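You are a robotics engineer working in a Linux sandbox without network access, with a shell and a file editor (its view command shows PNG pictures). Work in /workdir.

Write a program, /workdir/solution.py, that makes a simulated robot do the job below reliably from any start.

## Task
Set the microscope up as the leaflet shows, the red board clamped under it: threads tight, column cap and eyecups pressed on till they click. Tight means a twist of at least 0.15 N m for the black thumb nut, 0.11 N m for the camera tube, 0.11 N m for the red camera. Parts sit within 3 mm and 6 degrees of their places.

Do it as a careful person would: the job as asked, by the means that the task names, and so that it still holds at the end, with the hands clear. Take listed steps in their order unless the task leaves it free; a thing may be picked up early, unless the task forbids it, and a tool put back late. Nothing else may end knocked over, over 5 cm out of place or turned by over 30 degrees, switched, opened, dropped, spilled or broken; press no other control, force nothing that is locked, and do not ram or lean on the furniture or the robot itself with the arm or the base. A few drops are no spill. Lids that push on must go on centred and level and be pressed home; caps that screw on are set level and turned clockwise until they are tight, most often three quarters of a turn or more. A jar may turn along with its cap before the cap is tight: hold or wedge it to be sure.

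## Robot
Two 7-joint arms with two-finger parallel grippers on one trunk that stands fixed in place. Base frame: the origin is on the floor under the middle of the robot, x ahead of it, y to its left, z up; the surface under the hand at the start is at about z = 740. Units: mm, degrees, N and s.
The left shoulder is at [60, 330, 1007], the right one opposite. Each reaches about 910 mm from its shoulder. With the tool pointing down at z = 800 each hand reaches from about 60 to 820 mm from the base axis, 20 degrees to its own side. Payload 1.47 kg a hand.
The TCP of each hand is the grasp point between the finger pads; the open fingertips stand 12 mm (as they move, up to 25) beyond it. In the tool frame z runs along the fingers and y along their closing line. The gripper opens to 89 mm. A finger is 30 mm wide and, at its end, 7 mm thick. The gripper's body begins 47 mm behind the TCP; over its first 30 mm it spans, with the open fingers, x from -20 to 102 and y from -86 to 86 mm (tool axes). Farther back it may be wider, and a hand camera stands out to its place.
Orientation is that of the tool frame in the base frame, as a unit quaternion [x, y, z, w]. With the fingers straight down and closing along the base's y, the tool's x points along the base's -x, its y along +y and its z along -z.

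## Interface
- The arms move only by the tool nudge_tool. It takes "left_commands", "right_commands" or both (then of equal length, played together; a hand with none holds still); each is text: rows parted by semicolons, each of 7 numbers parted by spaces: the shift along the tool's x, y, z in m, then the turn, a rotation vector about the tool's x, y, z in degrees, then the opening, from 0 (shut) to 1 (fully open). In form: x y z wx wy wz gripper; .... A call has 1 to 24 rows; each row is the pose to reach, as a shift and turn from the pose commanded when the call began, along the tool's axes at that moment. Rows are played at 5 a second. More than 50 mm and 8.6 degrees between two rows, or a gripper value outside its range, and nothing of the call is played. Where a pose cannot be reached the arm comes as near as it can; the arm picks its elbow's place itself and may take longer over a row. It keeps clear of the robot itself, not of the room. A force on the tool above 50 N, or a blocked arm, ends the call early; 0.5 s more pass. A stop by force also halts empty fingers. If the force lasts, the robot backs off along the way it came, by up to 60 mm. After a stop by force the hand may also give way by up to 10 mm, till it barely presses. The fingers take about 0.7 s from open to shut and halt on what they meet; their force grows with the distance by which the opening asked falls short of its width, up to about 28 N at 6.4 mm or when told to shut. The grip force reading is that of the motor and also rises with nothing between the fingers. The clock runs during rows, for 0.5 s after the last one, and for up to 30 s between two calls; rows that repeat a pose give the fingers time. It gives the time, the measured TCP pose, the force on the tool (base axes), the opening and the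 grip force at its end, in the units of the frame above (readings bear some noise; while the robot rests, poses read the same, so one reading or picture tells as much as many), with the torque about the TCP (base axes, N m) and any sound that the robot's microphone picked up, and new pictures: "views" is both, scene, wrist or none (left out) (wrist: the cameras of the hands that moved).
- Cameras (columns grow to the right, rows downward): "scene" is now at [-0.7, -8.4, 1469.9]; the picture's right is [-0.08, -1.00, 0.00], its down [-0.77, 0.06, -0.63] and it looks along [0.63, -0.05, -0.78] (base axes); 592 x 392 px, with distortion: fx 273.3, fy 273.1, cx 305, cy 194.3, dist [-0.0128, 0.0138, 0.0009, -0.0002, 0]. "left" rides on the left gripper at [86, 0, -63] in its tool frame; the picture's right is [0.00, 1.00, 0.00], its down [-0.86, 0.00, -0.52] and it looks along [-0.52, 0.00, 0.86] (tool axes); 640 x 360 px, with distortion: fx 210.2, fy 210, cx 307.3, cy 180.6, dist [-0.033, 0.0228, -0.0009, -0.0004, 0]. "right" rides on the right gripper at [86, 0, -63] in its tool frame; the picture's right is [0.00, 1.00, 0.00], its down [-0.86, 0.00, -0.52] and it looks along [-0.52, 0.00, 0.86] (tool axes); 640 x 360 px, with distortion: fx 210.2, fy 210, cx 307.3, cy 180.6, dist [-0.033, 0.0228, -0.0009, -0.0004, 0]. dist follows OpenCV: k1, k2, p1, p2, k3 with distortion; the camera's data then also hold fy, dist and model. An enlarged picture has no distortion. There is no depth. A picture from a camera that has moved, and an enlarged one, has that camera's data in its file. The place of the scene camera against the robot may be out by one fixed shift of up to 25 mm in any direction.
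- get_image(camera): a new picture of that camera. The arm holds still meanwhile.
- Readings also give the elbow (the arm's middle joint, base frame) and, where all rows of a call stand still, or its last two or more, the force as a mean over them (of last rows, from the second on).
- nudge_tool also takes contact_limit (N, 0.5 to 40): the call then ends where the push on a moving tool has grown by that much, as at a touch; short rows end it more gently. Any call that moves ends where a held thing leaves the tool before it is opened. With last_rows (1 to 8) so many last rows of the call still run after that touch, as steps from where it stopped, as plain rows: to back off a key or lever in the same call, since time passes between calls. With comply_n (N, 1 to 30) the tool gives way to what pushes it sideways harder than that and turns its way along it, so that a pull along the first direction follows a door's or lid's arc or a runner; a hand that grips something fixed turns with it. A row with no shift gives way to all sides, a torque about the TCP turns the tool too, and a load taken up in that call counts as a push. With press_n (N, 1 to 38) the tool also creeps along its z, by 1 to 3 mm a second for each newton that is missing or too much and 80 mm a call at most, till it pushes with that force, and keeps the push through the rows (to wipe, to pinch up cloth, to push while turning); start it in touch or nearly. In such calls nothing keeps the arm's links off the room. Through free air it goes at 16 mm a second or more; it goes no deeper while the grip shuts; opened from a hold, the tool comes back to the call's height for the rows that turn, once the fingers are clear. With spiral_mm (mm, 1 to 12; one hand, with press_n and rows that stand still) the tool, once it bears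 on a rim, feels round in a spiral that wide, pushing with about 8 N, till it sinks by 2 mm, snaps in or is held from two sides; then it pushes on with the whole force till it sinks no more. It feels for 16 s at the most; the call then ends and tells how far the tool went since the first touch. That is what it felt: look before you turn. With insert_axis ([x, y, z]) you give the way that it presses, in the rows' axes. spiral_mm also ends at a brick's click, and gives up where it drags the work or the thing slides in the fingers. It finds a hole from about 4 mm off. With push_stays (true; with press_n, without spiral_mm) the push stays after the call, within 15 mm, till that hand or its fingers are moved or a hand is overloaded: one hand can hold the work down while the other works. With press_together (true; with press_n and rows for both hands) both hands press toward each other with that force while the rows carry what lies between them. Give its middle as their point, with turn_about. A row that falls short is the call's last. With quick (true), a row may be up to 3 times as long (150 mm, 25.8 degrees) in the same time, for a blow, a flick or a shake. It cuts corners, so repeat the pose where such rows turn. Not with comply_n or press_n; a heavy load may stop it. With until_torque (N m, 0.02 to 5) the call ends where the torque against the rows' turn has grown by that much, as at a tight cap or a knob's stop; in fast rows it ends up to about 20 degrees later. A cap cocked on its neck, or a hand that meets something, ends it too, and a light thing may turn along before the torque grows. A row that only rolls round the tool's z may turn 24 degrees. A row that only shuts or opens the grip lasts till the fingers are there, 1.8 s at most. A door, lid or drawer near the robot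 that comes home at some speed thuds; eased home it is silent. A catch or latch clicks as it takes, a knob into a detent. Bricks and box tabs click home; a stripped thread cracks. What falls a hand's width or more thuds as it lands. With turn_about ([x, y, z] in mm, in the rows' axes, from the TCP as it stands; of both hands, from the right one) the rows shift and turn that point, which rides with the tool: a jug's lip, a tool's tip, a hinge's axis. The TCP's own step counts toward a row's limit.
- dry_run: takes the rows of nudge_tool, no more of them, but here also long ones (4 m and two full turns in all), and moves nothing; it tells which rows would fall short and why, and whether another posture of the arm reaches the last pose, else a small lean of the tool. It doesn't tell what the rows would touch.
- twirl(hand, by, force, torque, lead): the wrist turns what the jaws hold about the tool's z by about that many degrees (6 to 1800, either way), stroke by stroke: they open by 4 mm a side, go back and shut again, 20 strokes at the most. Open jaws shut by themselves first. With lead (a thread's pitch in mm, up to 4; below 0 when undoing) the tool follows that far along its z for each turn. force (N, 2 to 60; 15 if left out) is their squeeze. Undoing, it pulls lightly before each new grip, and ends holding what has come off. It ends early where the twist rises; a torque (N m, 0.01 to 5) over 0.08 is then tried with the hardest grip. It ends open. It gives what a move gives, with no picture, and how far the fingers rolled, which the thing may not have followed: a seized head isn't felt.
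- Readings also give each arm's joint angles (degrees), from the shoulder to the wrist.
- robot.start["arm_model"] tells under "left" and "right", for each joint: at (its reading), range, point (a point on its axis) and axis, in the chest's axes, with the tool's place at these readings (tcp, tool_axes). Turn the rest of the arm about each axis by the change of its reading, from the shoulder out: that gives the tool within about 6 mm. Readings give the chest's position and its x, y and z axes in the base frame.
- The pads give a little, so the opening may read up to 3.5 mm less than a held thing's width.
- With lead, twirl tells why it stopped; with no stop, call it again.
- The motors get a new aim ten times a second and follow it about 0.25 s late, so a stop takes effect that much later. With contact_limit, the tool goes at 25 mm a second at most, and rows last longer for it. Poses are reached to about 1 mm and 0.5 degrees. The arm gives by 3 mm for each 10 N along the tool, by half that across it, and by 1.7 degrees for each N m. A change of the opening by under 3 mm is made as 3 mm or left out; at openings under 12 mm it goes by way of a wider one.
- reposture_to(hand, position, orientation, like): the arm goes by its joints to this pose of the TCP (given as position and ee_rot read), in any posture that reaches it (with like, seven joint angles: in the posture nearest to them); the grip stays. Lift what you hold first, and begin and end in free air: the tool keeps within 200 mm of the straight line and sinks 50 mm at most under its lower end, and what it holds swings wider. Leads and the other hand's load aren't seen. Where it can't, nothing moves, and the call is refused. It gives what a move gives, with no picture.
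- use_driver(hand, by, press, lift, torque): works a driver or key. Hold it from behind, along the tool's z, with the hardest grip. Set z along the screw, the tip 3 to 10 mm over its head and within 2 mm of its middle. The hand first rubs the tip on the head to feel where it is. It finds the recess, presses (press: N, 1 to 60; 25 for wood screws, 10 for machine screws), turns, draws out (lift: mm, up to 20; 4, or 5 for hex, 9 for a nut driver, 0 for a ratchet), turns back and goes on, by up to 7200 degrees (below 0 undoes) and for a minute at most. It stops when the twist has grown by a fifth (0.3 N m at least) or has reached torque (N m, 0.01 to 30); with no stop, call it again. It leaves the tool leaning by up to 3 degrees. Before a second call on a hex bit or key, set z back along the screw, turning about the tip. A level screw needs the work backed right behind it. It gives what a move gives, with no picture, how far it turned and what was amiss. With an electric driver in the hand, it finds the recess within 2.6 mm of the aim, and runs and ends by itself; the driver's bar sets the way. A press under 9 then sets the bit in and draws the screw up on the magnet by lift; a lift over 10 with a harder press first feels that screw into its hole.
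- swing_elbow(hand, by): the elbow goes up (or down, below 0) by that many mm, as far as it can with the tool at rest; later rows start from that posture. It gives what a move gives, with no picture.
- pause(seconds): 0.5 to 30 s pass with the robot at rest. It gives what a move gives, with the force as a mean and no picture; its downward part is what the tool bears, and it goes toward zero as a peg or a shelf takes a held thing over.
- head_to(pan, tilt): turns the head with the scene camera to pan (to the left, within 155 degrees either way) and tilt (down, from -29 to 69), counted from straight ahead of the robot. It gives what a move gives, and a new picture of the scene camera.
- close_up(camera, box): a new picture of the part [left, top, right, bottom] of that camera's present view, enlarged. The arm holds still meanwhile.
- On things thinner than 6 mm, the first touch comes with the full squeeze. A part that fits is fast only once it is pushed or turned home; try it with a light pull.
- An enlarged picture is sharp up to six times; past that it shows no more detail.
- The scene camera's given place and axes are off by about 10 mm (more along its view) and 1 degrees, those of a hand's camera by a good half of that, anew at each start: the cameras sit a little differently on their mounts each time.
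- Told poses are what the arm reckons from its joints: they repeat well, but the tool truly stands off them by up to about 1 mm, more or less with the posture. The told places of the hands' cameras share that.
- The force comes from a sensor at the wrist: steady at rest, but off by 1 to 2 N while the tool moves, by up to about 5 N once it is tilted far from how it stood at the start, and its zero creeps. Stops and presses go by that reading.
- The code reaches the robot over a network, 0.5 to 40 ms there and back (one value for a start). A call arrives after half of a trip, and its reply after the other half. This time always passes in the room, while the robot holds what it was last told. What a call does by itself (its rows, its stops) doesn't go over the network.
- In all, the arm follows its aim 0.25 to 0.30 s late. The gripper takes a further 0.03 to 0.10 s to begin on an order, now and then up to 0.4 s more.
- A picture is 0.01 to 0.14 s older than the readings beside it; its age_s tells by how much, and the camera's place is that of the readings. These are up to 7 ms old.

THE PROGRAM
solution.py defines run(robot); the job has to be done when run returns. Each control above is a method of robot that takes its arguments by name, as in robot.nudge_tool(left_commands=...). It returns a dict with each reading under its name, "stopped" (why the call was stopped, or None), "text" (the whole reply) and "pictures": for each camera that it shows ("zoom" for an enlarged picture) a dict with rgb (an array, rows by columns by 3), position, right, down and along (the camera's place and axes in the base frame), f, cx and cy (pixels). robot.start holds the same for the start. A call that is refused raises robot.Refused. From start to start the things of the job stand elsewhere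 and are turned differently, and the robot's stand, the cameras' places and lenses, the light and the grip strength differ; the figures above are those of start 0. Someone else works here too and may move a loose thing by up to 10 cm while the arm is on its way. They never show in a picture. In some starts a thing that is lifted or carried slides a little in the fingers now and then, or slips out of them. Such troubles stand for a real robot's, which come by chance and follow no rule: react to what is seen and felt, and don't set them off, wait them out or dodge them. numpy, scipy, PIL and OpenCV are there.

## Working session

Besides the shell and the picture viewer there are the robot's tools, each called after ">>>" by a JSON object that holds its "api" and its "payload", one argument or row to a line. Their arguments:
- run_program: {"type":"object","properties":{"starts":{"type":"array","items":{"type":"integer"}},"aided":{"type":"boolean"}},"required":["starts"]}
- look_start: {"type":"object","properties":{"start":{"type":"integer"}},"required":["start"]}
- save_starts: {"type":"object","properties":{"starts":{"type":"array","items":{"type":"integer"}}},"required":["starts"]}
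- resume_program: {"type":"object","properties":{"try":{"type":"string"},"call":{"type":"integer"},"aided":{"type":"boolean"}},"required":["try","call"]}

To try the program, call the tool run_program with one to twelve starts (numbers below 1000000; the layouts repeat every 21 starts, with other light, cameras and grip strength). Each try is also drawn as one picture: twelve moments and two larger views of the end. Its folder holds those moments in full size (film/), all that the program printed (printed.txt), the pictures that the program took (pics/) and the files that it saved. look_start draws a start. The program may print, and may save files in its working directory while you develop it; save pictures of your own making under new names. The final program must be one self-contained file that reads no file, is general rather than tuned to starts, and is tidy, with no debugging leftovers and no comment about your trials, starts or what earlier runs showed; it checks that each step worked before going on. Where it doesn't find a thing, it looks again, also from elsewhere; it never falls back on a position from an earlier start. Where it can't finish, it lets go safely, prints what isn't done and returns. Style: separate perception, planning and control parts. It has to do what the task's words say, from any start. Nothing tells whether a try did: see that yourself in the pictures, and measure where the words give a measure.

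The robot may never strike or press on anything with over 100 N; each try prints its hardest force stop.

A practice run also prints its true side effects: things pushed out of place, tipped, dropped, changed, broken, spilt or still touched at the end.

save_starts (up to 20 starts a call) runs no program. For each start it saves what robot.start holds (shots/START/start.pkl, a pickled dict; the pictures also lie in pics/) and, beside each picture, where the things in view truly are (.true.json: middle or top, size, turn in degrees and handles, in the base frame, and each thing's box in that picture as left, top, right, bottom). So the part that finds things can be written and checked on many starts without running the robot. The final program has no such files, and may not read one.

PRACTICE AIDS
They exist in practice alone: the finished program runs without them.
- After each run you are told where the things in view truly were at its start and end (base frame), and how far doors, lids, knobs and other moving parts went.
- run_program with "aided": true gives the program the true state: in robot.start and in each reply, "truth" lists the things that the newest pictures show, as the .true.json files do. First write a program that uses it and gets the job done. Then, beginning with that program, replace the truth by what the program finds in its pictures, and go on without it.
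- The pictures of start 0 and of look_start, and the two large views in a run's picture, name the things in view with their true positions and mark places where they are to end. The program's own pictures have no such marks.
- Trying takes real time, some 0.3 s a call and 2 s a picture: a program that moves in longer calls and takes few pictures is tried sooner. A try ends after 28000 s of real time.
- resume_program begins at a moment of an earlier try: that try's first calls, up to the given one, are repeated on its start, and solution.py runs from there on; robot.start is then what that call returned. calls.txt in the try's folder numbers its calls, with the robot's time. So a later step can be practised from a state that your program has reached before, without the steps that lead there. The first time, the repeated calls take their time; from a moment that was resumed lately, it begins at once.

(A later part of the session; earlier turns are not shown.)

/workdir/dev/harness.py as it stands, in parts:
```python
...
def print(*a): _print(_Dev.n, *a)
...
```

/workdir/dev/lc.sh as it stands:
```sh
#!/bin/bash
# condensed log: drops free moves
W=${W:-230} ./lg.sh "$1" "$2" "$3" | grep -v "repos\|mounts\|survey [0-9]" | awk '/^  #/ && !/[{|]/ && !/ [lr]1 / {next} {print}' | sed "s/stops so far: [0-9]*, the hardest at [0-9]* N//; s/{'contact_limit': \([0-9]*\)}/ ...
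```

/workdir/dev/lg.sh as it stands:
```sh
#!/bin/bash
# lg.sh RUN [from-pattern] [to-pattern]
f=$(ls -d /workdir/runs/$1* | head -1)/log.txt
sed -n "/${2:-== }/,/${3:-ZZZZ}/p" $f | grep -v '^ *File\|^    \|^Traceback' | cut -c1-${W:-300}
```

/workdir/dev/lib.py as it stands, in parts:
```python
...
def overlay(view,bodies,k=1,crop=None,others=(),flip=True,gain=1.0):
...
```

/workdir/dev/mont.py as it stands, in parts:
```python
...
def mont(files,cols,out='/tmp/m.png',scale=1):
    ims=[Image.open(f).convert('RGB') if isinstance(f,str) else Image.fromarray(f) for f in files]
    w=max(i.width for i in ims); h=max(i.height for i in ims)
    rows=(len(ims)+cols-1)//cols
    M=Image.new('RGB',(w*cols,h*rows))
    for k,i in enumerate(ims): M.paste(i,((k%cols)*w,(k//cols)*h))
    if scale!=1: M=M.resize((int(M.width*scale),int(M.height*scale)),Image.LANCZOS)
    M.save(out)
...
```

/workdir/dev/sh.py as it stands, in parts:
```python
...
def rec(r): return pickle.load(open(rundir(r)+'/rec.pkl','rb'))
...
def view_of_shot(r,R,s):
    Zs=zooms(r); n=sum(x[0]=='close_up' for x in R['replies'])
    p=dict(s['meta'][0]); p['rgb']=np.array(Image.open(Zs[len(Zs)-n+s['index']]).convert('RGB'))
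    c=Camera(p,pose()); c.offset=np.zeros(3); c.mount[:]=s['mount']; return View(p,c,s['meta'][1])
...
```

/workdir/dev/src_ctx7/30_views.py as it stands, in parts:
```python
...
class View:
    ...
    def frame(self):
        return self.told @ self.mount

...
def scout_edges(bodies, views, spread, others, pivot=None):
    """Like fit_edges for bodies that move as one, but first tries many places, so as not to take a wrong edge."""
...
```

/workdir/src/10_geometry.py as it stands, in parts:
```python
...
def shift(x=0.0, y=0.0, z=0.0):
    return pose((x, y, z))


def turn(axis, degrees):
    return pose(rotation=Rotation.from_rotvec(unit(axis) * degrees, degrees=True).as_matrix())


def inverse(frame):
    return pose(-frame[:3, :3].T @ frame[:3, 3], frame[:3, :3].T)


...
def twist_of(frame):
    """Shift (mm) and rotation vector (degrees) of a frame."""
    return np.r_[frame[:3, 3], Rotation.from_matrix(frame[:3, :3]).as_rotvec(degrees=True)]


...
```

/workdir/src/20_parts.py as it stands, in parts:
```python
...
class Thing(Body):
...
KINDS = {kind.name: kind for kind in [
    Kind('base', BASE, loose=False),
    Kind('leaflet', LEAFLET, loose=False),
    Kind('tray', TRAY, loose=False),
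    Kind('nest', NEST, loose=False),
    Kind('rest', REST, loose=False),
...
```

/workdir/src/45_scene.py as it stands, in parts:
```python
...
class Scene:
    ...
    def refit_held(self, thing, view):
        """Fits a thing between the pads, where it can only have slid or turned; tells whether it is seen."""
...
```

View /tmp/m.png

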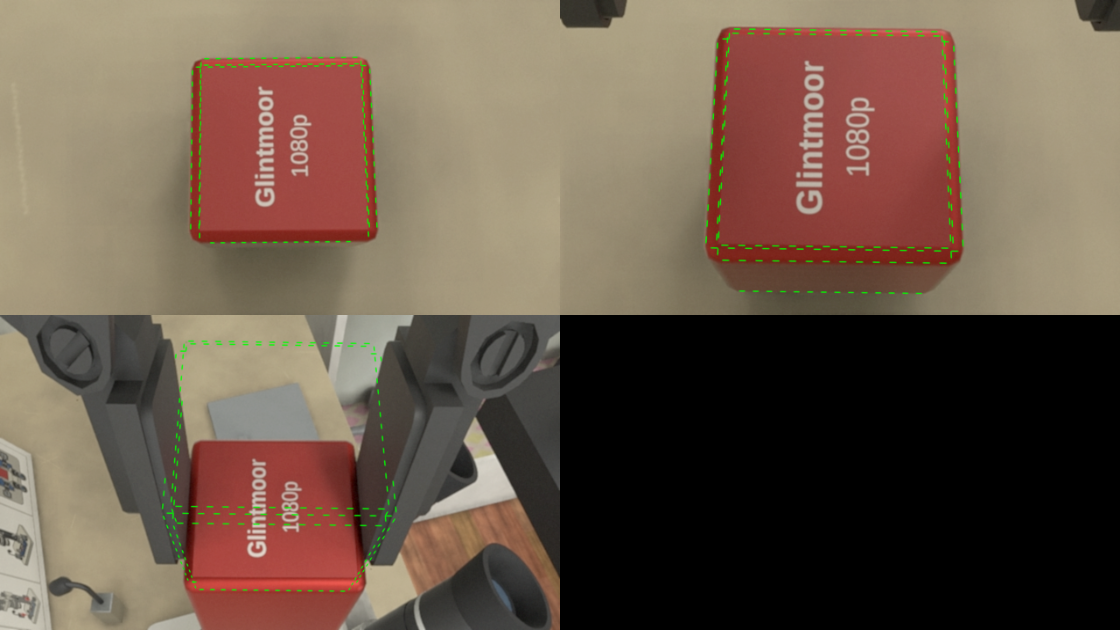

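```bash
cd /workdir/dev; export OMP_NUM_THREADS=1 OPENBLAS_NUM_THREADS=1; W=170 ./lc.sh 018_start0 "== camera" "screw" | cut -c1-200 | head -22; python3 - <<'E'
from sh import *
r='018_start0'; R=rec(r); s=R['shots'][385]; ims=[]
v=view_of_shot(r,R,s); v.camera.table_colour=s['colour']; sc=Scene(); sc.things=[Thing(KINDS[n],f) for n,f in s['others']]; sc.outline=np.array(R['states']['camera']['outline'])
f=s['prior']; t=Thing(KINDS['camera'],f); print(sc.refit_held(t,v),twist_of(inverse(v.tool)@t.frame@inverse(f)@v.tool)); ims.append(overlay(v,[t],others=sc.things,gain=1.4))
for dz,a in product((5,10,15),(0,-10,10)):
    t=Thing(KINDS['camera'],v.tool@shift(z=dz)@turn(Y,a)@inverse(v.tool)@f)
    q=scout_edges([t],[v],np.array([4,.3,3,.3,5,.3]),sc.things,v.tool); print(dz,a,round(q,2),twist_of(inverse(v.tool)@t.frame@inverse(f)@v.tool))
    if dz==10 and a==0: ims.append(overlay(v,[t],others=sc.things,gain=1.4))
mont(ims,2)
E
```

```text
== camera  call 1062  real 2664s
 plan 1.0s camera right w46 g14/0.6 (745,-552,740 l14 r215 o60)>(610,-92,1047 l15 r122 o69)
 refit camera True (745.5 -550.3 761.5) tilt 0.0 d (0.4 2.2 -0.0) a1.0 q(0.98 0.69) s383
 refit camera True (744.6 -550.5 761.5) tilt 0.0 d (-0.9 -0.2 0.0) a0.1 q(0.69 0.86) s384
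  #1068 t2166 r1 p(737.2 -541.9 810.2) F(0.2 -0.2 -0.1) T(0.01 0.03 0.02) w59.6 g0  
  #1069 t2170 r11 p(743.3 -548.3 775.4) F(0.1 -0.3 0.1) T(0.03 0.02 0.03) w59.6 g0 c6 
  #1070 t2171 r1 p(743.4 -548.5 775.7) F(0.0 -0.2 0.0) T(0.06 0.07 0.03) w46.0 g27  
  #1071 t2174 r9 p(743.4 -548.7 816.1) F(0.2 -0.4 -1.3) T(0.03 0.01 0.03) w46.0 g28 c18 
 held True (1.4 -0.2 27.6 0.1 -55.7 -0.1) q(0.35 0.36 0.48 0.43) s385
 stand True base (600.1 -92.8 740.0 0.0 -0.0 2.4) q(0.37 0.37 0.38) s387
 placed tube (0.4 0.0 -0.0 -0.0 -0.1 0.0) q(0.23) s388
  #1077 t2189 r14 p(601.9 -121.1 1097.9) F(0.1 0.0 1.2) T(-0.14 0.04 0.05) w46.0 g28 c5 row8 TOUCH
 lower left 7.4
 insert True (-0.2 -0.5 7.4)
 screw calls 1077-1099 strokes 0 angle 80 went (0.0 -0.0 0.0) twists -6 2 3 1 2 -0 5 12 2 3 3 1 2 -6 1 4 3 8 1 -2 2 2 F 
True [-1.97 -0.06 -0.29  0.03 -1.16 -0.08]
5 0 0.29 [ 0.15 -0.08 14.62  0.05 -3.26 -0.05]
5 -10 0.19 [ -4.86   0.07  10.33   0.06 -15.52  -0.06]
5 10 0.17 [-1.79  0.05  6.01 -0.03  9.6  -0.02]
10 0 0.46 [-0.66  0.19 17.53  0.04 -1.82 -0.15]
10 -10 0.25 [ -5.04   0.12  11.7    0.03 -17.27  -0.03]
10 10 0.47 [ 1.12  0.2  18.68  0.1   5.25 -0.1 ]
15 0 0.62 [-4.18 -0.38 22.76  0.22  0.88 -0.2 ]
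15 -10 0.33 [ -6.71  -0.07  15.04   0.09 -19.41  -0.14]
15 10 0.61 [-4.17 -0.38 22.75  0.23  0.95 -0.18]
```

View /tmp/m.png

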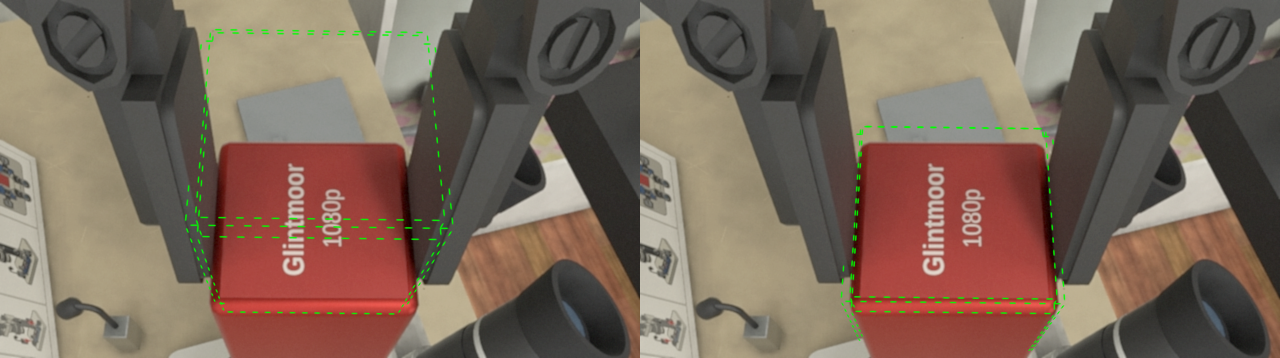

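```bash
cd /workdir; wc -l src/*; cat /tmp/p1.log | cut -c1-200 | tail -60; ps aux | grep python | head
```

```text
   289 src/10_geometry.py
   207 src/20_parts.py
   232 src/30_views.py
   363 src/40_search.py
   149 src/45_scene.py
   730 src/50_plan.py
   247 src/60_control.py
   329 src/70_job.py
  2546 total
1 [602. -40.] [6, 6, 5, 5, 6, 6] 260s 
   left clamp: clamp r g0/5.2 (540,-331 l0 r91 o30)>(665,-375 l0 r85 o30) | clamp r g7/0.6 (665,-375 l7 r175 o48)>(601,4 l7 r213 o41) [inf, 16.0, 2.2] 5s
   right clamp: clamp r g0/5.2 (539,-398 l0 r82 o30)>(665,-375 l0 r85 o30) | clamp r g7/0.6 (665,-375 l7 r175 o48)>(601,-83 l7 r205 o41) [inf, 16.2, 2.3] 4s
   sleeve: sleeve l g34/1.7 (895,180 l35 r167 o52)>(465,300 l34 r73 o52) | sleeve r g27/2.2 (465,300 l27 r141 o52)>(698,-39 l27 r209 o45) [22.4, 16.7, 4.2] 17s
   EARLY left lamp lamp r g7/0.3 (713,-288 l8 r38 o38)>(459,-47 l7 r69 o38) [9.1] 8s
   EARLY tube tube r g59/3.4 (817,-318 l30 r-5 o43)>(665,-250 l59 r90 o43) [17.7] 4s
2 [602. -40.] [6, 6, 5, 5, 6, 6] 103s 
   EARLY left lamp lamp r g7/0.3 (656,-428 l7 r278 o38)>(459,-25 l7 r40 o38) [8.9] 9s
   EARLY tube tube r g75/4.3 (840,-156 l21 r214 o43)>(665,-230 l14 r91 o43) [23.7] 4s
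   arm: arm l g34/2.0 (816,294 l35 r-13 o66)>(698,-39 l35 r288 o59) [10.2, 16.5] 8s
   tube: tube r g27/2.4 (665,-230 l61 r75 o43)>(616,-39 l28 r-3 o36) [11.5, 16.3] 14s
   right lamp: MISSING [] 0s
4 [ 602. -141.] [6, 6, 5, 5, 6, 6] 250s 
   holder: holder r g49/7.3 (828,-122 l49 r101 o20)>(465,-200 l49 r51 o20) | holder r g7/1.0 (465,-200 l7 r72 o66)>(601,-141 l7 r104 o59) [inf, 25.6, 2.8] 26s
   sleeve: sleeve l g42/3.0 (839,49 l42 r17 o52)>(698,-141 l42 r45 o45) [9.7] 3s
   EARLY left lamp lamp r g7/0.3 (620,-296 l8 r232 o38)>(459,-50 l7 r217 o38) [9.5] 12s
   EARLY tube tube r g89/3.5 (594,-705 l0 r105 o43)>(455,-207 l0 r254 o43) [20.8] 5s
   tube: tube r g27/2.4 (455,-207 l61 r49 o43)>(616,-140 l28 r4 o36) [10.4, 13.8] 19s
agent     8205  0.0  0.0   4320  2660 ?        S    22:08   0:00 grep python
```

```bash
cd /workdir; cat src/45_scene.py
```

```text
# =====================================================================================
# Perception: what is known of the table, kept up to date by close looks
# =====================================================================================

FIXTURES = [kind for kind in KINDS.values() if not kind.loose]


class Scene:
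    def __init__(self):
        self.things, self.placed, self.sighted, self.outline = [], {}, set(), None

    def others(self, *things):
        return [thing for thing in self.things if thing not in things]

    def loose(self, kind):
        return [thing for thing in self.things if thing.kind is kind and thing not in self.placed.values()]

    def evidence(self, views, explained):
        evidence = [Evidence(view, self.outline) for view in views]
        for item, body in product(evidence, explained):
            item.explain(body)
        return evidence

    def find_fixtures(self, views, finger_views):
        """Finds the table and what stands fixed on it, and with their help how the cameras sit."""
        cameras = {view.camera for view in views}
        for camera in cameras:
            camera.table_colour = table_colour_of([view for view in views if view.camera is camera])
            calibrate_mount([view for view in finger_views if view.camera is camera])
        self.outline = table_outline(self.evidence(views, ()))
        evidence = self.evidence(views, ())
        self.things = [guess.thing for guess in find_things(FIXTURES, evidence, self.outline)]
        self.placed = {thing.kind.name: thing for thing in self.things if thing.kind.name == 'base'}
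        flat = [thing for thing in self.things if thing.kind.name != 'leaflet']
        sightings = [(thing, view) for thing in flat for view in views_of(thing, evidence, len(views))]
        sightings += [(view.cover[0], view.uncovered()) for view in finger_views]
        unknowns = [FreeMount(camera.mount) for camera in cameras]
        unknowns += [FreeBody([thing], (8, 8, 0.5, 0.1, 0.1, 3)) for thing in flat]
        fit_edges(sightings, unknowns, stages=COARSE_TO_FINE + COARSE_TO_FINE[-1:])

    def find_loose(self, kinds, views):
        """Keeps the loose things that are still where they were and seeks the rest; tells whether all are sure."""
        fixed = [thing for thing in self.things if not thing.kind.loose or thing in self.placed.values()]
        evidence, missing, kept, unsure = self.evidence(views, fixed), list(kinds), [], []
        for thing in self.others(*fixed):
            guess = best_of([Guess(Thing(thing.kind, thing.frame))], evidence, self.others(thing))
            still = thing.kind.apart(thing.frame, guess.thing.frame)[0] < 4
            if still and guess.support * guess.poise > Guess.SURE and guess.share > 0.1:
                kept.append(thing)
                missing.remove(thing.kind)
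            else:
                unsure.append(replace(guess, thing=thing))
        for item, thing in product(evidence, kept):
            item.explain(thing)
        found = find_things(missing, evidence, self.outline, fixed + kept)
        for guess in found:
            self.settle(guess.thing, guess.thing.centre + Z)
        elsewhere = [old for old in unsure if all(
            new.thing.kind is not old.thing.kind or old.thing.kind.apart(old.thing.frame, new.thing.frame)[0] > 12
            for new in found)]
        ranked = [(guess.support, guess.thing) for guess in found]
        ranked += [(max(old.support * old.poise, Guess.SURE * (old.thing in self.sighted)), old.thing) for old in elsewhere]
        doubts = 0
        for support, thing in sorted(ranked, key=lambda item: -item[0]):
            if thing.kind in missing:
                missing.remove(thing.kind)
                kept.append(thing)
                doubts += support < Guess.SURE
        self.things = fixed + kept
        return not missing and not doubts

    def settle(self, thing, eye):
        """Takes a thing that is seen nearly in a stable attitude, or nearly on a top, to be so; gives its slack."""
        slack = np.array([1.5, 1.5, 1.5, 2, 2, 2.0])
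        if thing.kind.unrest(thing.frame) < 3:
            thing.frame, slack[3:5] = thing.kind.levelled(thing.frame), 0.01
        corners = carry(thing.frame, thing.shape.hull)
        foot = corners[corners[:, 2] < corners[:, 2].min() + 0.3].mean(axis=0)
        fixtures = [other for other in self.things if not other.kind.loose]
        tops = [top for top in TOPS if all(other.distance([[*foot[:2], top + 4]])[0] > -1.5 for other in fixtures)]
        rise = min((top - corners[:, 2].min() for top in tops), key=abs, default=np.inf)
        if -3.5 < rise < 6:
            sight = unit(eye - thing.centre)
            thing.frame, slack[2] = moved(thing.frame, sight * rise / max(sight[2], 0.5)), 0.05
        return slack

    def refit(self, thing, views):
        """Fits a lying thing to close views; tells whether it is there."""
        def worth(guess):
            return guess.support * guess.poise

        kind, others, guesses = thing.kind, self.others(thing), []
        evidence = self.evidence(views, others)
        for frame in [thing.frame, kind.levelled(thing.frame)][:1 + (kind.unrest(thing.frame) > 1.5)]:
            trial = Thing(kind, frame)
            support = scout_edges([trial], views, np.array([2.5, 2.5, 1.5, 1.5, 1.5, 3]), others)
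            guesses.append(Guess(trial, support=support).weigh(evidence).prop(others))
        guess = max(guesses, key=worth)
        if worth(guess) < Guess.CLEAR:
            rivals = variants(kind, thing.frame, evidence, True)
            best_of(rivals, evidence, others)
            guess = max([guess, *(rival for rival in rivals if worth(rival) > 1.15 * worth(guess))], key=worth)
        if guess.support < (Guess.FAIR if guess.share > 0.02 else Guess.CLEAR):
            return False
        thing.frame = kind.righted(guess.thing.frame)
        scout_edges([thing], views[-1:], self.settle(thing, views[-1].eye), others)
        self.sighted.add(thing)
        return True

    def refit_held(self, thing, view):
        """Fits a thing between the pads, where it can only have slid or turned; tells whether it is seen."""
        tool, others, expected, best = view.tool, self.others(thing), thing.frame, 0.0
        for scale, slide in ((1, 0), (2.5, 0), (1, 4), (1, 10))[:2 if thing.kind.soft else 4]:
            trial = Thing(thing.kind, expected)
            if slide:
                spread = (slide, 0, slide, 0, 2 * slide, 0)
                trial.frame = climb(trial.shape, trial.frame, self.evidence([view], others), spread, axes=tool[:3, :3])
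            spread = np.array([2 * scale, 0.3, scale, 0.3, 2 * scale, 0.3])
            support = scout_edges([trial], [view], spread, others, tool)
            if support > max(1.25 * best, Guess.CLEAR if slide else Guess.LIKELY):
                best, thing.frame = support, trial.frame
            if best > Guess.CLEAR:
                break
        return best > 0

    def refit_stand(self, views):
        """Fits what has been set up so far, as a whole; tells whether it is there."""
        stand = list(self.placed.values())
        base = stand[0].frame
        upright = shift(*base[:2, 3], TABLE) @ turn(Z, heading(base[:3, 0])) @ inverse(base)
        expected, best = [upright @ thing.frame for thing in stand], 0.0
        for scale in (1, 3, 8):
            trials = [Thing(thing.kind, frame) for thing, frame in zip(stand, expected)]
            spread = np.array([2 * scale, 2 * scale, 0.1, 0.02, 0.02, 0.7 * scale])
            support = scout_edges(trials, views, spread, self.others(*stand))
            if support > max(1.2 * best, Guess.LIKELY):
                best = support
                for thing, trial in zip(stand, trials):
                    thing.frame = trial.frame
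            if best > Guess.SURE:
                break
        return best > 0

    def refit_placed(self, things, views, play):
        """Fits a thing on the microscope, with those that it bears, within its play (mm; across, along its z)."""
        spread = np.array([play[0], play[0], play[1], 1.2 * play[0], 1.2 * play[0], 1.5 * play[0]])
        return scout_edges(things, views, spread, self.others(*things), things[0].frame @ pose(things[0].shape.centre))
```

```bash
cd /workdir; cat src/70_job.py
```

```text
# =====================================================================================
# Control: the job
# =====================================================================================

SURVEY_BOX, FINGER_BOXES = (125, 0, 489, 205), ((70, 195, 300, 324), (315, 195, 545, 324))


class Job:
    def __init__(self, robot):
        arms, chest = robot.start['arm_model'], robot.start['chest position']
        limbs = [Limb(name, Joints(arms[name], chest)) for name in ('left', 'right')]
        self.hands, self.scene = {limb.name: Hand(robot, limb) for limb in limbs}, Scene()
        self.planner = Planner(limbs, self.scene)
        self.leg, self.surveys, self.doubts = None, 0, []

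    # ----- looking

    def go_home(self, hand):
        if gap(hand.frame, hand.limb.home)[0] > 20:
            hand.travel(hand.limb.home, self.scene.things)
            hand.take_posture()

    def survey_views(self, boxes=()):
        """Pictures of the whole table, each time from other places, and of the boxes in each hand's first view."""
        views, extras = [], []
        for hand in self.hands.values():
            hand.opening = WIDEST
            for index, frame in enumerate(self.planner.survey_frames(hand.limb, self.surveys)):
                with suppress(Trouble):
                    hand.travel(frame, self.scene.things)
                extras += [hand.view(box) for box in boxes if index == 0]
                views.append(hand.view(SURVEY_BOX))
            self.go_home(hand)
        self.surveys += 1
        return views, extras

    def wanted(self):
        return [KINDS[step.kind] for step in self.planner.open_steps()]

    def first_survey(self):
        for hand in self.hands.values():
            self.go_home(hand)
        views = []
        for _ in SURVEY_PATTERNS:
            more, finger_views = self.survey_views(() if self.scene.placed else FINGER_BOXES)
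            views += more
            if not self.scene.placed:
                self.scene.find_fixtures(views, finger_views)
            if self.scene.placed and (self.scene.find_loose(self.wanted(), views) or self.surveys > 1):
                return
        raise Trouble('the base is not found')

    def look_at(self, thing, limbs, shunned=None):
        """A close view of the thing from a place of its own, as a list that is empty if there is no such place."""
        limb, frame = self.planner.viewpoint(thing, limbs, shunned)
        if limb is None:
            return []
        hand = self.hands[limb.name]
        hand.opening = WIDEST
        hand.travel(frame, self.scene.things)
        return [hand.view_of(surroundings(thing, 15))]

    def inspect(self, step):
        """Looks closely at the things for a step that have been seen only from afar."""
        for thing in set(self.planner.things_for(step)) - self.scene.sighted:
            views = self.look_at(thing, self.planner.limbs)
            if views and not self.scene.refit(thing, views):
                self.scene.things.remove(thing)
            for hand in self.hands.values():
                self.go_home(hand)

    def locate(self, hand, view, mouth, parent):
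        """Fits the microscope, and the parent on it, to a close view and to a wide one round the mouth of a seat."""
        views = [view, hand.view_of(square(mouth, 130))]
        if not self.scene.refit_stand(views):
            raise Trouble('the microscope is not where it was')
        if parent != 'base':
            things = [self.scene.placed[name] for name in family(parent) if name in self.scene.placed]
            self.scene.refit_placed(things, views, (0.8, 0.3))

    def sight(self, hand, points=()):
        """Looks how the held thing sits in the fingers; gives the view, which also shows the points."""
        thing = hand.load
        view = hand.view_of(np.vstack([surroundings(thing, 6), *points]))
        thing.frame = view.tool @ hand.held
        if not self.scene.refit_held(thing, view) and thing.kind.soft:
            raise Slip('it is not in the fingers')
        hand.held = inverse(view.tool) @ thing.frame
        return view

    def check(self, hand, thing, step):
        """Looks, if need be from two places, whether the thing sits on its seat."""
        parent, eye = self.scene.placed[step.parent], None
        felt = level_with(inverse(parent.frame) @ thing.frame, step.seat)
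        for play in ((1.5, 0.8), (3, 2.5)):
            views = [hand.view_of(surroundings(thing, 15))] if eye is None else self.look_at(thing, [hand.limb], eye)
            for view in views:
                self.locate(hand, view, thing.frame, step.parent)
                seat, thing.frame, eye = parent.frame @ step.seat, parent.frame @ felt, view.eye
                if step.twist:
                    seat = seat @ turn(Z, heading(thing.frame[:3, 0] @ seat[:3, :3]))
                support = self.scene.refit_placed([thing], views, play)
                distance, angle = thing.kind.apart(thing.frame, seat)
                across = thing.kind.apart(level_with(thing.frame, seat), seat)[0]
                if support > Guess.FAIR and distance < 5 and angle < 6 and (across < 2.7 or not step.drop):
                    return
        raise Trouble('it does not sit in its place')

    # ----- handling

    def approach(self, plan, step):
        """Brings a hand close over a thing, looking at it on the way; gives the leg that is to follow."""
        leg, last, views = None, None, []
        for _ in range(5):
            leg = leg or plan(step)
            if leg is None:
                self.clear_hands()
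                self.inspect(step)
                leg = plan(step)
            if leg is None:
                raise Trouble('it is not found, or no hand can take it')
            if last and last.limb is not leg.limb:
                self.go_home(self.hands[last.limb.name])
            hand, thing, views = self.hands[leg.limb.name], leg.thing, views[-1:] * bool(last and last.thing is leg.thing)
            hand.opening, last = WIDEST if leg.pick.station.standoff > 120 else leg.pick.opening, leg
            hand.travel(leg.pick.hover, self.scene.things)
            for back in (None, 65):
                if back:
                    hand.opening = leg.pick.opening
                    hand.glide(leg.pick.tool @ shift(z=-back))
                views.append(hand.view_of(surroundings(thing, 6 if back else 20)))
                if not self.scene.refit(thing, views):
                    self.scene.things.remove(thing)
                    raise Trouble('it is not where it was')
                frame = thing.kind.nearest(thing.frame, leg.pick.frame)
                visit = gap(frame, leg.pick.frame)[0] < 15 and self.planner.rechecked(leg, replace(leg.pick, frame=frame))
                leg = visit and replace(leg, pick=visit)
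                if not leg:
                    break
            else:
                return leg
        raise Trouble('no grasp holds up to a close look')

    def pick(self, hand, leg):
        visit, thing = leg.pick, leg.thing
        hand.opening, near = visit.opening, visit.tool @ shift(z=-4)
        hand.glide(visit.tool @ shift(z=-35))
        deepest = visit.tool @ shift(z=0 if leg.grasp.firm else 1.8)
        hand.play(hand.steps(hand.aim, near, 4) + hand.steps(near, deepest, 1.2), contact_limit=6)
        if gap(hand.frame, visit.tool)[0] > 3:
            hand.limb.shunned.append(visit.tool)
            raise Trouble('the fingers met something')
        hand.set_opening(0.76 * leg.grasp.width if thing.kind.soft else 0)
        if not thing.kind.soft and abs(hand.width - leg.grasp.width) > 5:
            hand.limb.shunned.append(visit.tool)
            raise Trouble('the fingers did not get hold of it')
        off = twist_of(inverse(hand.frame) @ visit.tool) * (1, 0, 1, 0, 1, 0)
        hand.load, hand.held = thing, frame_of(off) @ inverse(leg.grasp.tool)
        if not hand.glide(visit.lifted, stride=5, contact_limit=18):
            hand.glide(visit.tool, stride=5, contact_limit=18)
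            hand.load = None
            raise Trouble('it does not come free')

    def release(self, hand, visit):
        hand.set_opening(visit.opening)
        hand.glide(hand.aim @ shift(z=-min(visit.station.standoff, 100)), stride=15)

    def put_down(self, hand, visit):
        thing = hand.load
        hand.travel(visit.lifted, self.scene.things)
        self.sight(hand)
        lower(hand, visit.frame @ inverse(hand.held), unit(visit.station.way_out), 8, 5)
        thing.frame = visit.frame
        self.release(hand, visit)

    def seat(self, hand, leg):
        """Brings the held thing onto its seat, as far as it goes without force; gives the force on the free tool."""
        visit, step = leg.put, leg.put.station.step
        parent = self.scene.placed[step.parent]
        place = inverse(parent.frame) @ visit.frame
        hand.travel(visit.lifted, self.scene.things)
        for _ in range(3):
            mouth = parent.frame @ place @ shift(z=step.guided)
            self.locate(hand, self.sight(hand, square(mouth, 20)), mouth, step.parent)
            frame, grasp, free = parent.frame @ place, replace(leg.grasp, tool=inverse(hand.held)), hand.force
            slid = np.greater(gap(grasp.tool, leg.grasp.tool), (4, 5)).any()
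            if slid and not self.planner.rechecked(replace(leg, grasp=grasp), replace(visit, frame=frame)):
                raise Trouble('it has slid too far in the fingers')
            target, axis = frame @ grasp.tool, frame[:3, 2]
            if insert(hand, target, axis, step, free) and hand.width > grasp.width - 5:
                return free
            hand.glide(moved(hand.aim, axis * (step.guided + 25 - (hand.aim - target)[:3, 3] @ axis)), stride=8)
        raise Trouble('it does not go in')

    def seat_of(self, step):
        return self.scene.placed[step.parent].frame @ step.seat

    def install(self, hand, leg):
        thing, visit, step = leg.thing, leg.put, leg.put.station.step
        hand.clicked, doubt = False, None
        free = self.seat(hand, leg)
        if step.twist and Screwing(hand, step, replace(visit, frame=self.seat_of(step)), free).run() < step.twist:
            doubt = f'{step.name}: may not be tight'
        if step.press:
            hand.push(-visit.frame[:3, 2], 8, 5)
        if not step.twist:
            hand.relax(free - 5 * visit.frame[:3, 2] * (step.drop > 0))
        self.release(hand, visit)
        for _ in range(2 * bool(step.press)):
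            if not hand.clicked:
                self.press_home(hand, thing, step)
        if step.press and not hand.clicked:
            doubt = f'{step.name}: no click was heard'
        if doubt or not (step.twist or step.press):
            self.check(hand, thing, step)
        thing.frame = level_with(thing.frame, self.seat_of(step))
        self.scene.placed[step.name] = thing
        self.doubts += [doubt] * bool(doubt)

    def press_home(self, hand, thing, step):
        """Presses along the thing's axis, slanting toward the microscope's middle plane so as not to twist it."""
        seat, base = self.seat_of(step), self.scene.placed['base'].frame
        thing.frame = level_with(thing.frame, seat)
        target = self.planner.pressing_frame(hand.limb, thing, step.press, hand.frame)
        if target is None:
            raise Trouble('there is no room to press it')
        hand.opening = step.press
        hand.travel(moved(target, 30 * seat[:3, 2]), self.scene.things)
        press(hand, target, seat[:3, 2], unit(seat[:3, 2] + base[:3, 1] * (inverse(base) @ seat)[1, 3] / 150))
        hand.opening = 60
        hand.glide(hand.aim @ shift(z=-30))

    def move(self, plan, step):
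        """Does the leg that the plan gives, and brings the hand home."""
        self.leg = leg = self.approach(plan, step)
        hand = self.hands[leg.limb.name]
        try:
            self.pick(hand, leg)
            if leg.put.station.step:
                self.install(hand, leg)
            else:
                self.put_down(hand, leg.put)
        except Slip:
            self.lose(hand, leg)
            raise
        self.go_home(hand)

    # ----- troubles

    def lose(self, hand, leg):
        """Forgets where a thing that has slipped is, unless it can only have gone down its guide."""
        thing, step, hand.load = leg.thing, leg.put.station.step, None
        off = carry(inverse(leg.put.frame), thing.frame[:3, 3])
        if step and np.hypot(*off[:2]) < 5 and off[2] < step.guided:
            thing.frame = leg.put.frame @ shift(z=-step.drop)
        elif thing in self.scene.things:
            self.scene.things.remove(thing)

    def clear(self, hand):
        """Puts back what the hand holds, and brings it home."""
        for _ in range(3):
            try:
                if hand.load:
                    self.put_down(hand, self.leg.pick)
                elif gap(hand.frame, hand.limb.home)[0] > 20:
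                    hand.set_opening(hand.width + 9)
                    hand.glide(hand.aim @ shift(z=-50), stride=10, contact_limit=15)
                return self.go_home(hand)
            except Slip:
                self.lose(hand, self.leg)
            except Trouble:
                hand.glide(moved(hand.aim, 40 * Z), stride=10, contact_limit=15)

    def clear_hands(self):
        for hand in self.hands.values():
            self.clear(hand)

    def persist(self, action, step, tries):
        """Tries an action for a step; after each trouble clears the hands and looks over the table anew."""
        for left in reversed(range(tries)):
            try:
                return action(step)
            except Trouble as trouble:
                print(f'{step.name}: {trouble}')
                self.clear_hands()
                if not left:
                    raise
                views, _ = self.survey_views()
                self.scene.refit_stand(views)
                self.scene.find_loose(self.wanted(), views)

    # ----- the steps

    def fetch_early(self, step):
        if self.planner.early_leg(step):
            self.move(self.planner.early_leg, step)

    def set_up(self, step):
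        for _ in range(6):
            if step.name not in self.scene.placed:
                self.move(self.planner.next_leg, step)
        if step.name not in self.scene.placed:
            raise Trouble('it does not get to its seat')

    def do(self, step):
        urgent = self.planner.open_steps()[1:] if step.kind == 'arm' else []
        for _ in range(2):
            urgent = [later for later in urgent if self.planner.is_urgent(later)]
            for later in urgent[::-1]:
                with suppress(Trouble):
                    self.persist(self.fetch_early, later, 3)
            urgent = [later for later in urgent if not self.scene.sighted & set(self.planner.things_for(later)[:1])]
        self.persist(self.set_up, step, 6)
        for limb in self.planner.limbs:
            limb.shunned.clear()


def run(robot):
    job = Job(robot)
    try:
        job.first_survey()
        for step in STEPS:
            job.do(step)
    except Trouble as trouble:
        print(f'Stopped: {trouble}.')
    undone = [step.name for step in job.planner.open_steps()] + job.doubts
    print('Not done: ' + '; '.join(undone) if undone else 'The microscope is set up.')
```

```bash
cd /workdir; cat src/60_control.py
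```

```text
# =====================================================================================
# Control: one hand, with its camera and its senses
# =====================================================================================

class Trouble(Exception):
    """Something went otherwise than planned."""


class Slip(Trouble):
    """The fingers have lost what they held."""


def surroundings(body, margin):
    """Points round the body, as far as the margin from it."""
    points = carry(body.frame, body.shape.hull)
    return np.vstack([points + margin * side * axis for side in SIDES for axis in (X, Y, Z)])


def square(frame, reach):
    return carry(frame, [(x * reach, y * reach, 0) for x, y in CORNERS])


class Hand:
    """The aim is where the tool would be without a load; the rows of a call count from there."""

    MOST_ROWS, SWING, GIVE = 24, 7.0, np.array([0.15, 0.15, 0.3])

    def __init__(self, robot, limb):
        self.robot, self.limb, self.name = robot, limb, limb.name
        self.read(robot.start)
        self.camera = Camera(robot.start['pictures'][self.name], self.frame)
        self.aim, self.opening, self.clicked = self.frame, WIDEST, False
        self.load = self.held = None

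    def read(self, reply):
        def reading(name):
            return np.array(reply[f'{self.name}_{name}'], float)
        self.frame = pose(reading('position'), Rotation.from_quat(reading('ee_rot')).as_matrix())
        self.force, self.torque, self.width = reading('wrist_force'), reading('ft_torque'), float(reading('grip_width'))
        self.stopped, self.text = reply['stopped'], reply['text']

    def nudge(self, frames, **options):
        twists = [twist_of(inverse(self.aim) @ frame) / (1000, 1000, 1000, 1, 1, 1) for frame in frames]
        rows = ';'.join(' '.join(f'{value:.5f}' for value in (*twist, self.opening / WIDEST)) for twist in twists)
        try:
            self.read(self.robot.nudge_tool(**{f'{self.name}_commands': rows}, **options))
        except self.robot.Refused as refusal:
            raise Trouble(f'a move was refused: {refusal}') from None
        heard = self.text.partition('heard:')[2].partition('\n')[0]
        self.clicked |= 'snap' in heard or 'click' in heard
        if self.load:
            self.load.frame = self.frame @ self.held
            if self.width < 1.5 or 'left the tool' in self.text:
                self.aim, self.load = self.frame, None
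                raise Slip('it slipped out of the fingers')

    def play(self, frames, loaded=False, **options):
        """Sends the tool through the frames; tells whether it got to the last without a stop."""
        while len(frames):
            frames = [*self.steps(self.aim, frames[0], 48, 8.5), *frames[1:]]
            part, frames = frames[:self.MOST_ROWS], frames[self.MOST_ROWS:]
            self.nudge(part, **options)
            distance, angle = gap(part[-1], self.frame)
            if self.stopped or 'press_n' in options or distance > (15 if loaded else 2) or angle > 3:
                self.aim = self.frame
            else:
                self.aim = part[-1] if loaded else blend(part[-1], self.frame, 0.5)
            if self.stopped or distance > 15:
                return False
        return True

    @staticmethod
    def steps(start, end, stride, swing=SWING):
        distance, angle = gap(start, end)
        count = int(max(distance / stride, angle / swing)) + 1
        return [blend(start, end, (k + 1) / count) for k in range(count)]

    def glide(self, target, stride=30.0, **options):
        done = self.play(self.steps(self.aim, target, stride), **options)
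        return self.glide(target, stride, **options) if 'left the tool' in self.text else done

    def travel(self, target, bodies):
        """Takes the tool, with what it holds, to the target round the bodies."""
        balls = hand_balls(round(max(self.opening, self.width)), 12)
        if self.load:
            balls = np.vstack([balls, shape_balls(self.load.shape, self.held)])
        states = find_way(self.limb, self.aim, target, balls, [body for body in bodies if body is not self.load])
        if states is None:
            raise Trouble('there is no free way')
        if not self.play(self.limb.along(states, 30 if self.load else 40, self.SWING)):
            self.limb.shunned.append(target)
            raise Trouble('the arm did not get there')

    def take_posture(self):
        """Puts the elbow up and out, where the hand stands."""
        with suppress(self.robot.Refused):
            self.read(self.robot.reposture_to(
                hand=self.name, position=self.aim[:3, 3].tolist(), like=Joints.HOME.tolist(),
                orientation=Rotation.from_matrix(self.aim[:3, :3]).as_quat().tolist()))
            self.aim = self.frame

    def set_opening(self, opening):
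        self.opening, self.load = float(np.clip(opening, 0, WIDEST)), None
        self.play([self.aim], loaded=True)

    def push(self, direction, newtons, rows, **options):
        """Creeps along the direction till the tool pushes with this force."""
        self.play([self.aim] * rows, press_n=newtons, insert_axis=(direction @ self.aim[:3, :3]).tolist(), **options)

    def bend(self, free):
        """How far the arm is bent by the force that has come on top of the free one."""
        return self.aim[:3, :3] @ (self.GIVE * ((self.force - free) @ self.aim[:3, :3]))

    def bear(self, force):
        """Moves by as much as the arm has to bend for the force on the tool to become this."""
        self.play([moved(self.aim, self.bend(force))] * 3, loaded=True)

    def relax(self, free):
        """Gives way till the tool no longer pushes."""
        for _ in range(3):
            if np.linalg.norm(self.force - free) > 4:
                self.bear(free)
        self.aim = self.frame

    def moment_about(self, frame):
        """The torque (N m) on the tool about the frame's z."""
        return (self.torque + np.cross(self.frame[:3, 3] - frame[:3, 3], self.force) / 1000) @ frame[:3, 2]

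    def view(self, box):
        picture = self.robot.close_up(camera=self.name, box=[int(round(side)) for side in box])['pictures']['zoom']
        return View(picture, self.camera, self.width)

    def view_of(self, points):
        return self.view(self.camera.box_round(carry(inverse(self.frame), points)))


# =====================================================================================
# Control: moves that go by feel
# =====================================================================================

def lower(hand, target, axis, guided, beyond=3.5):
    """Lowers the tool along the axis till it bears, slowly where it may touch; gives its height over the target."""
    heights = sorted({*np.arange(guided + 3, guided - 4, -1.2), *np.linspace(guided - 4, 3, 8 * (guided > 12)),
                      *np.arange(min(3, guided - 4), -beyond, -1.0)}, reverse=True)
    hand.glide(moved(target, axis * (guided + 5)), stride=12)
    hand.play([moved(target, axis * height) for height in heights], contact_limit=5)
    return (hand.frame - target)[:3, 3] @ axis


def insert(hand, target, axis, step, free):
    """Takes the held thing down its guide, feeling round where it sticks; tells whether it got as far as it can go."""
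    enough = 3.5 if not (step.twist or step.press) else min(step.guided + 2, 9.5)
    left = lower(hand, target, axis, step.guided, 3.5 if step.drop else 5)
    for _ in range(4 * (step.guided > 3)):
        if left < enough - 1:
            break
        bend = hand.bend(free)
        hand.glide(moved(hand.aim, bend - axis * (bend @ axis)))
        hand.push(-axis, 10, 3, spiral_mm=4)
        hand.relax(free)
        before, left = left, (hand.frame - target)[:3, 3] @ axis
        if left > before - 1.5:
            break
    return left < enough


def press(hand, target, axis, line):
    """Sets the fingertips down along the axis and presses against the line, harder and harder, till something clicks."""
    free = hand.force
    lower(hand, target, axis, 9)
    for newtons in (10, 15, 20, 24, 28, 32, 35, 38, 40, 41, 42, 42):
        if not hand.clicked and gap(hand.frame, target)[0] < 11:
            hand.bear(free + newtons * line)
    hand.relax(free)
    hand.glide(moved(target, 30 * axis), stride=10)


class Screwing:
    """Runs a held thing down its thread stroke by stroke, and tightens it in small turns."""

    NUDGE, SLACK, DRAG = 3.0, 0.06, 0.12

    def __init__(self, hand, step, visit, free):
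        self.hand, self.step, self.visit, self.free = hand, step, visit, free
        self.thing, self.tool, self.width = hand.load, inverse(hand.held), hand.width
        self.start, self.angle = hand.aim @ hand.held, 0.0
        self.idles, self.twists = [], [0.0] * 3

    def turn_to(self, angle, **options):
        angles = np.linspace(self.angle, angle, int(abs(angle - self.angle) / 8.2) + 2)[1:]
        done = self.hand.play([self.start @ turn(Z, -each) @ self.tool for each in angles], loaded=True, **options)
        self.angle = angle if done else -twist_of(inverse(self.start) @ self.hand.aim @ inverse(self.tool))[5]
        return done

    def centre(self):
        """Shifts the axis to where the fingers feel it."""
        across = self.hand.bend(self.free) @ self.start[:3, :3] * (1, 1, 0)
        self.start = self.start @ pose(0.7 * across.clip(-1, 1))

    def regrip(self):
        """Goes back for another stroke, noting what the sensor reads with open fingers at both its ends."""
        hand = self.hand
        hand.set_opening(self.visit.opening)
        if self.angle < STROKE - 20:
            self.turn_to(STROKE)
        at_end, height = hand.moment_about(self.start), carry(inverse(self.visit.frame), self.start[:3, 3])[2]
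        self.start = self.start @ shift(z=-self.step.lead * STROKE / 360 * (height > -1.5))
        self.turn_to(0)
        self.idles.append((hand.moment_about(self.start), at_end))
        self.free = hand.force
        hand.set_opening(0)
        if hand.width < self.width - 4:
            raise Slip('it is no longer on its thread')
        self.centre()

    def feel(self):
        """The twist (N m) with which the thing resists, as the median of the last readings."""
        idle = np.interp(self.angle, (0, STROKE), np.mean(self.idles[-5:], axis=0))
        self.twists.append(self.hand.moment_about(self.start) - idle)
        return np.median(self.twists[-3:])

    def run(self):
        """Turns till the twist is well over what is asked, or stays level as the fingers slip; gives that twist."""
        strokes, careful = int(360 / STROKE * (self.step.guided / self.step.lead + 2)), 0
        self.turn_to(STROKE, until_torque=0.15)
        self.regrip()
        for _ in range(strokes + 400):
            if self.angle > STROKE - 1:
                if len(self.idles) > strokes:
                    break
                self.regrip()
            if careful:
                self.turn_to(min(self.angle + self.NUDGE, STROKE))
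            elif not self.turn_to(STROKE, until_torque=0.1):
                careful = 6
            twist = self.feel()
            self.thing.frame = self.start @ turn(Z, -self.angle)
            if twist > 1.5 * self.step.twist:
                return twist
            if np.sum(np.greater(self.twists[-30:], self.DRAG)) >= 24:
                return np.median(self.twists[-15:])
            careful = 5 if twist > self.SLACK or self.twists[-1] > 1.5 * self.SLACK else max(careful - 1, 0)
            if not careful:
                self.centre()
        return 0.0
```

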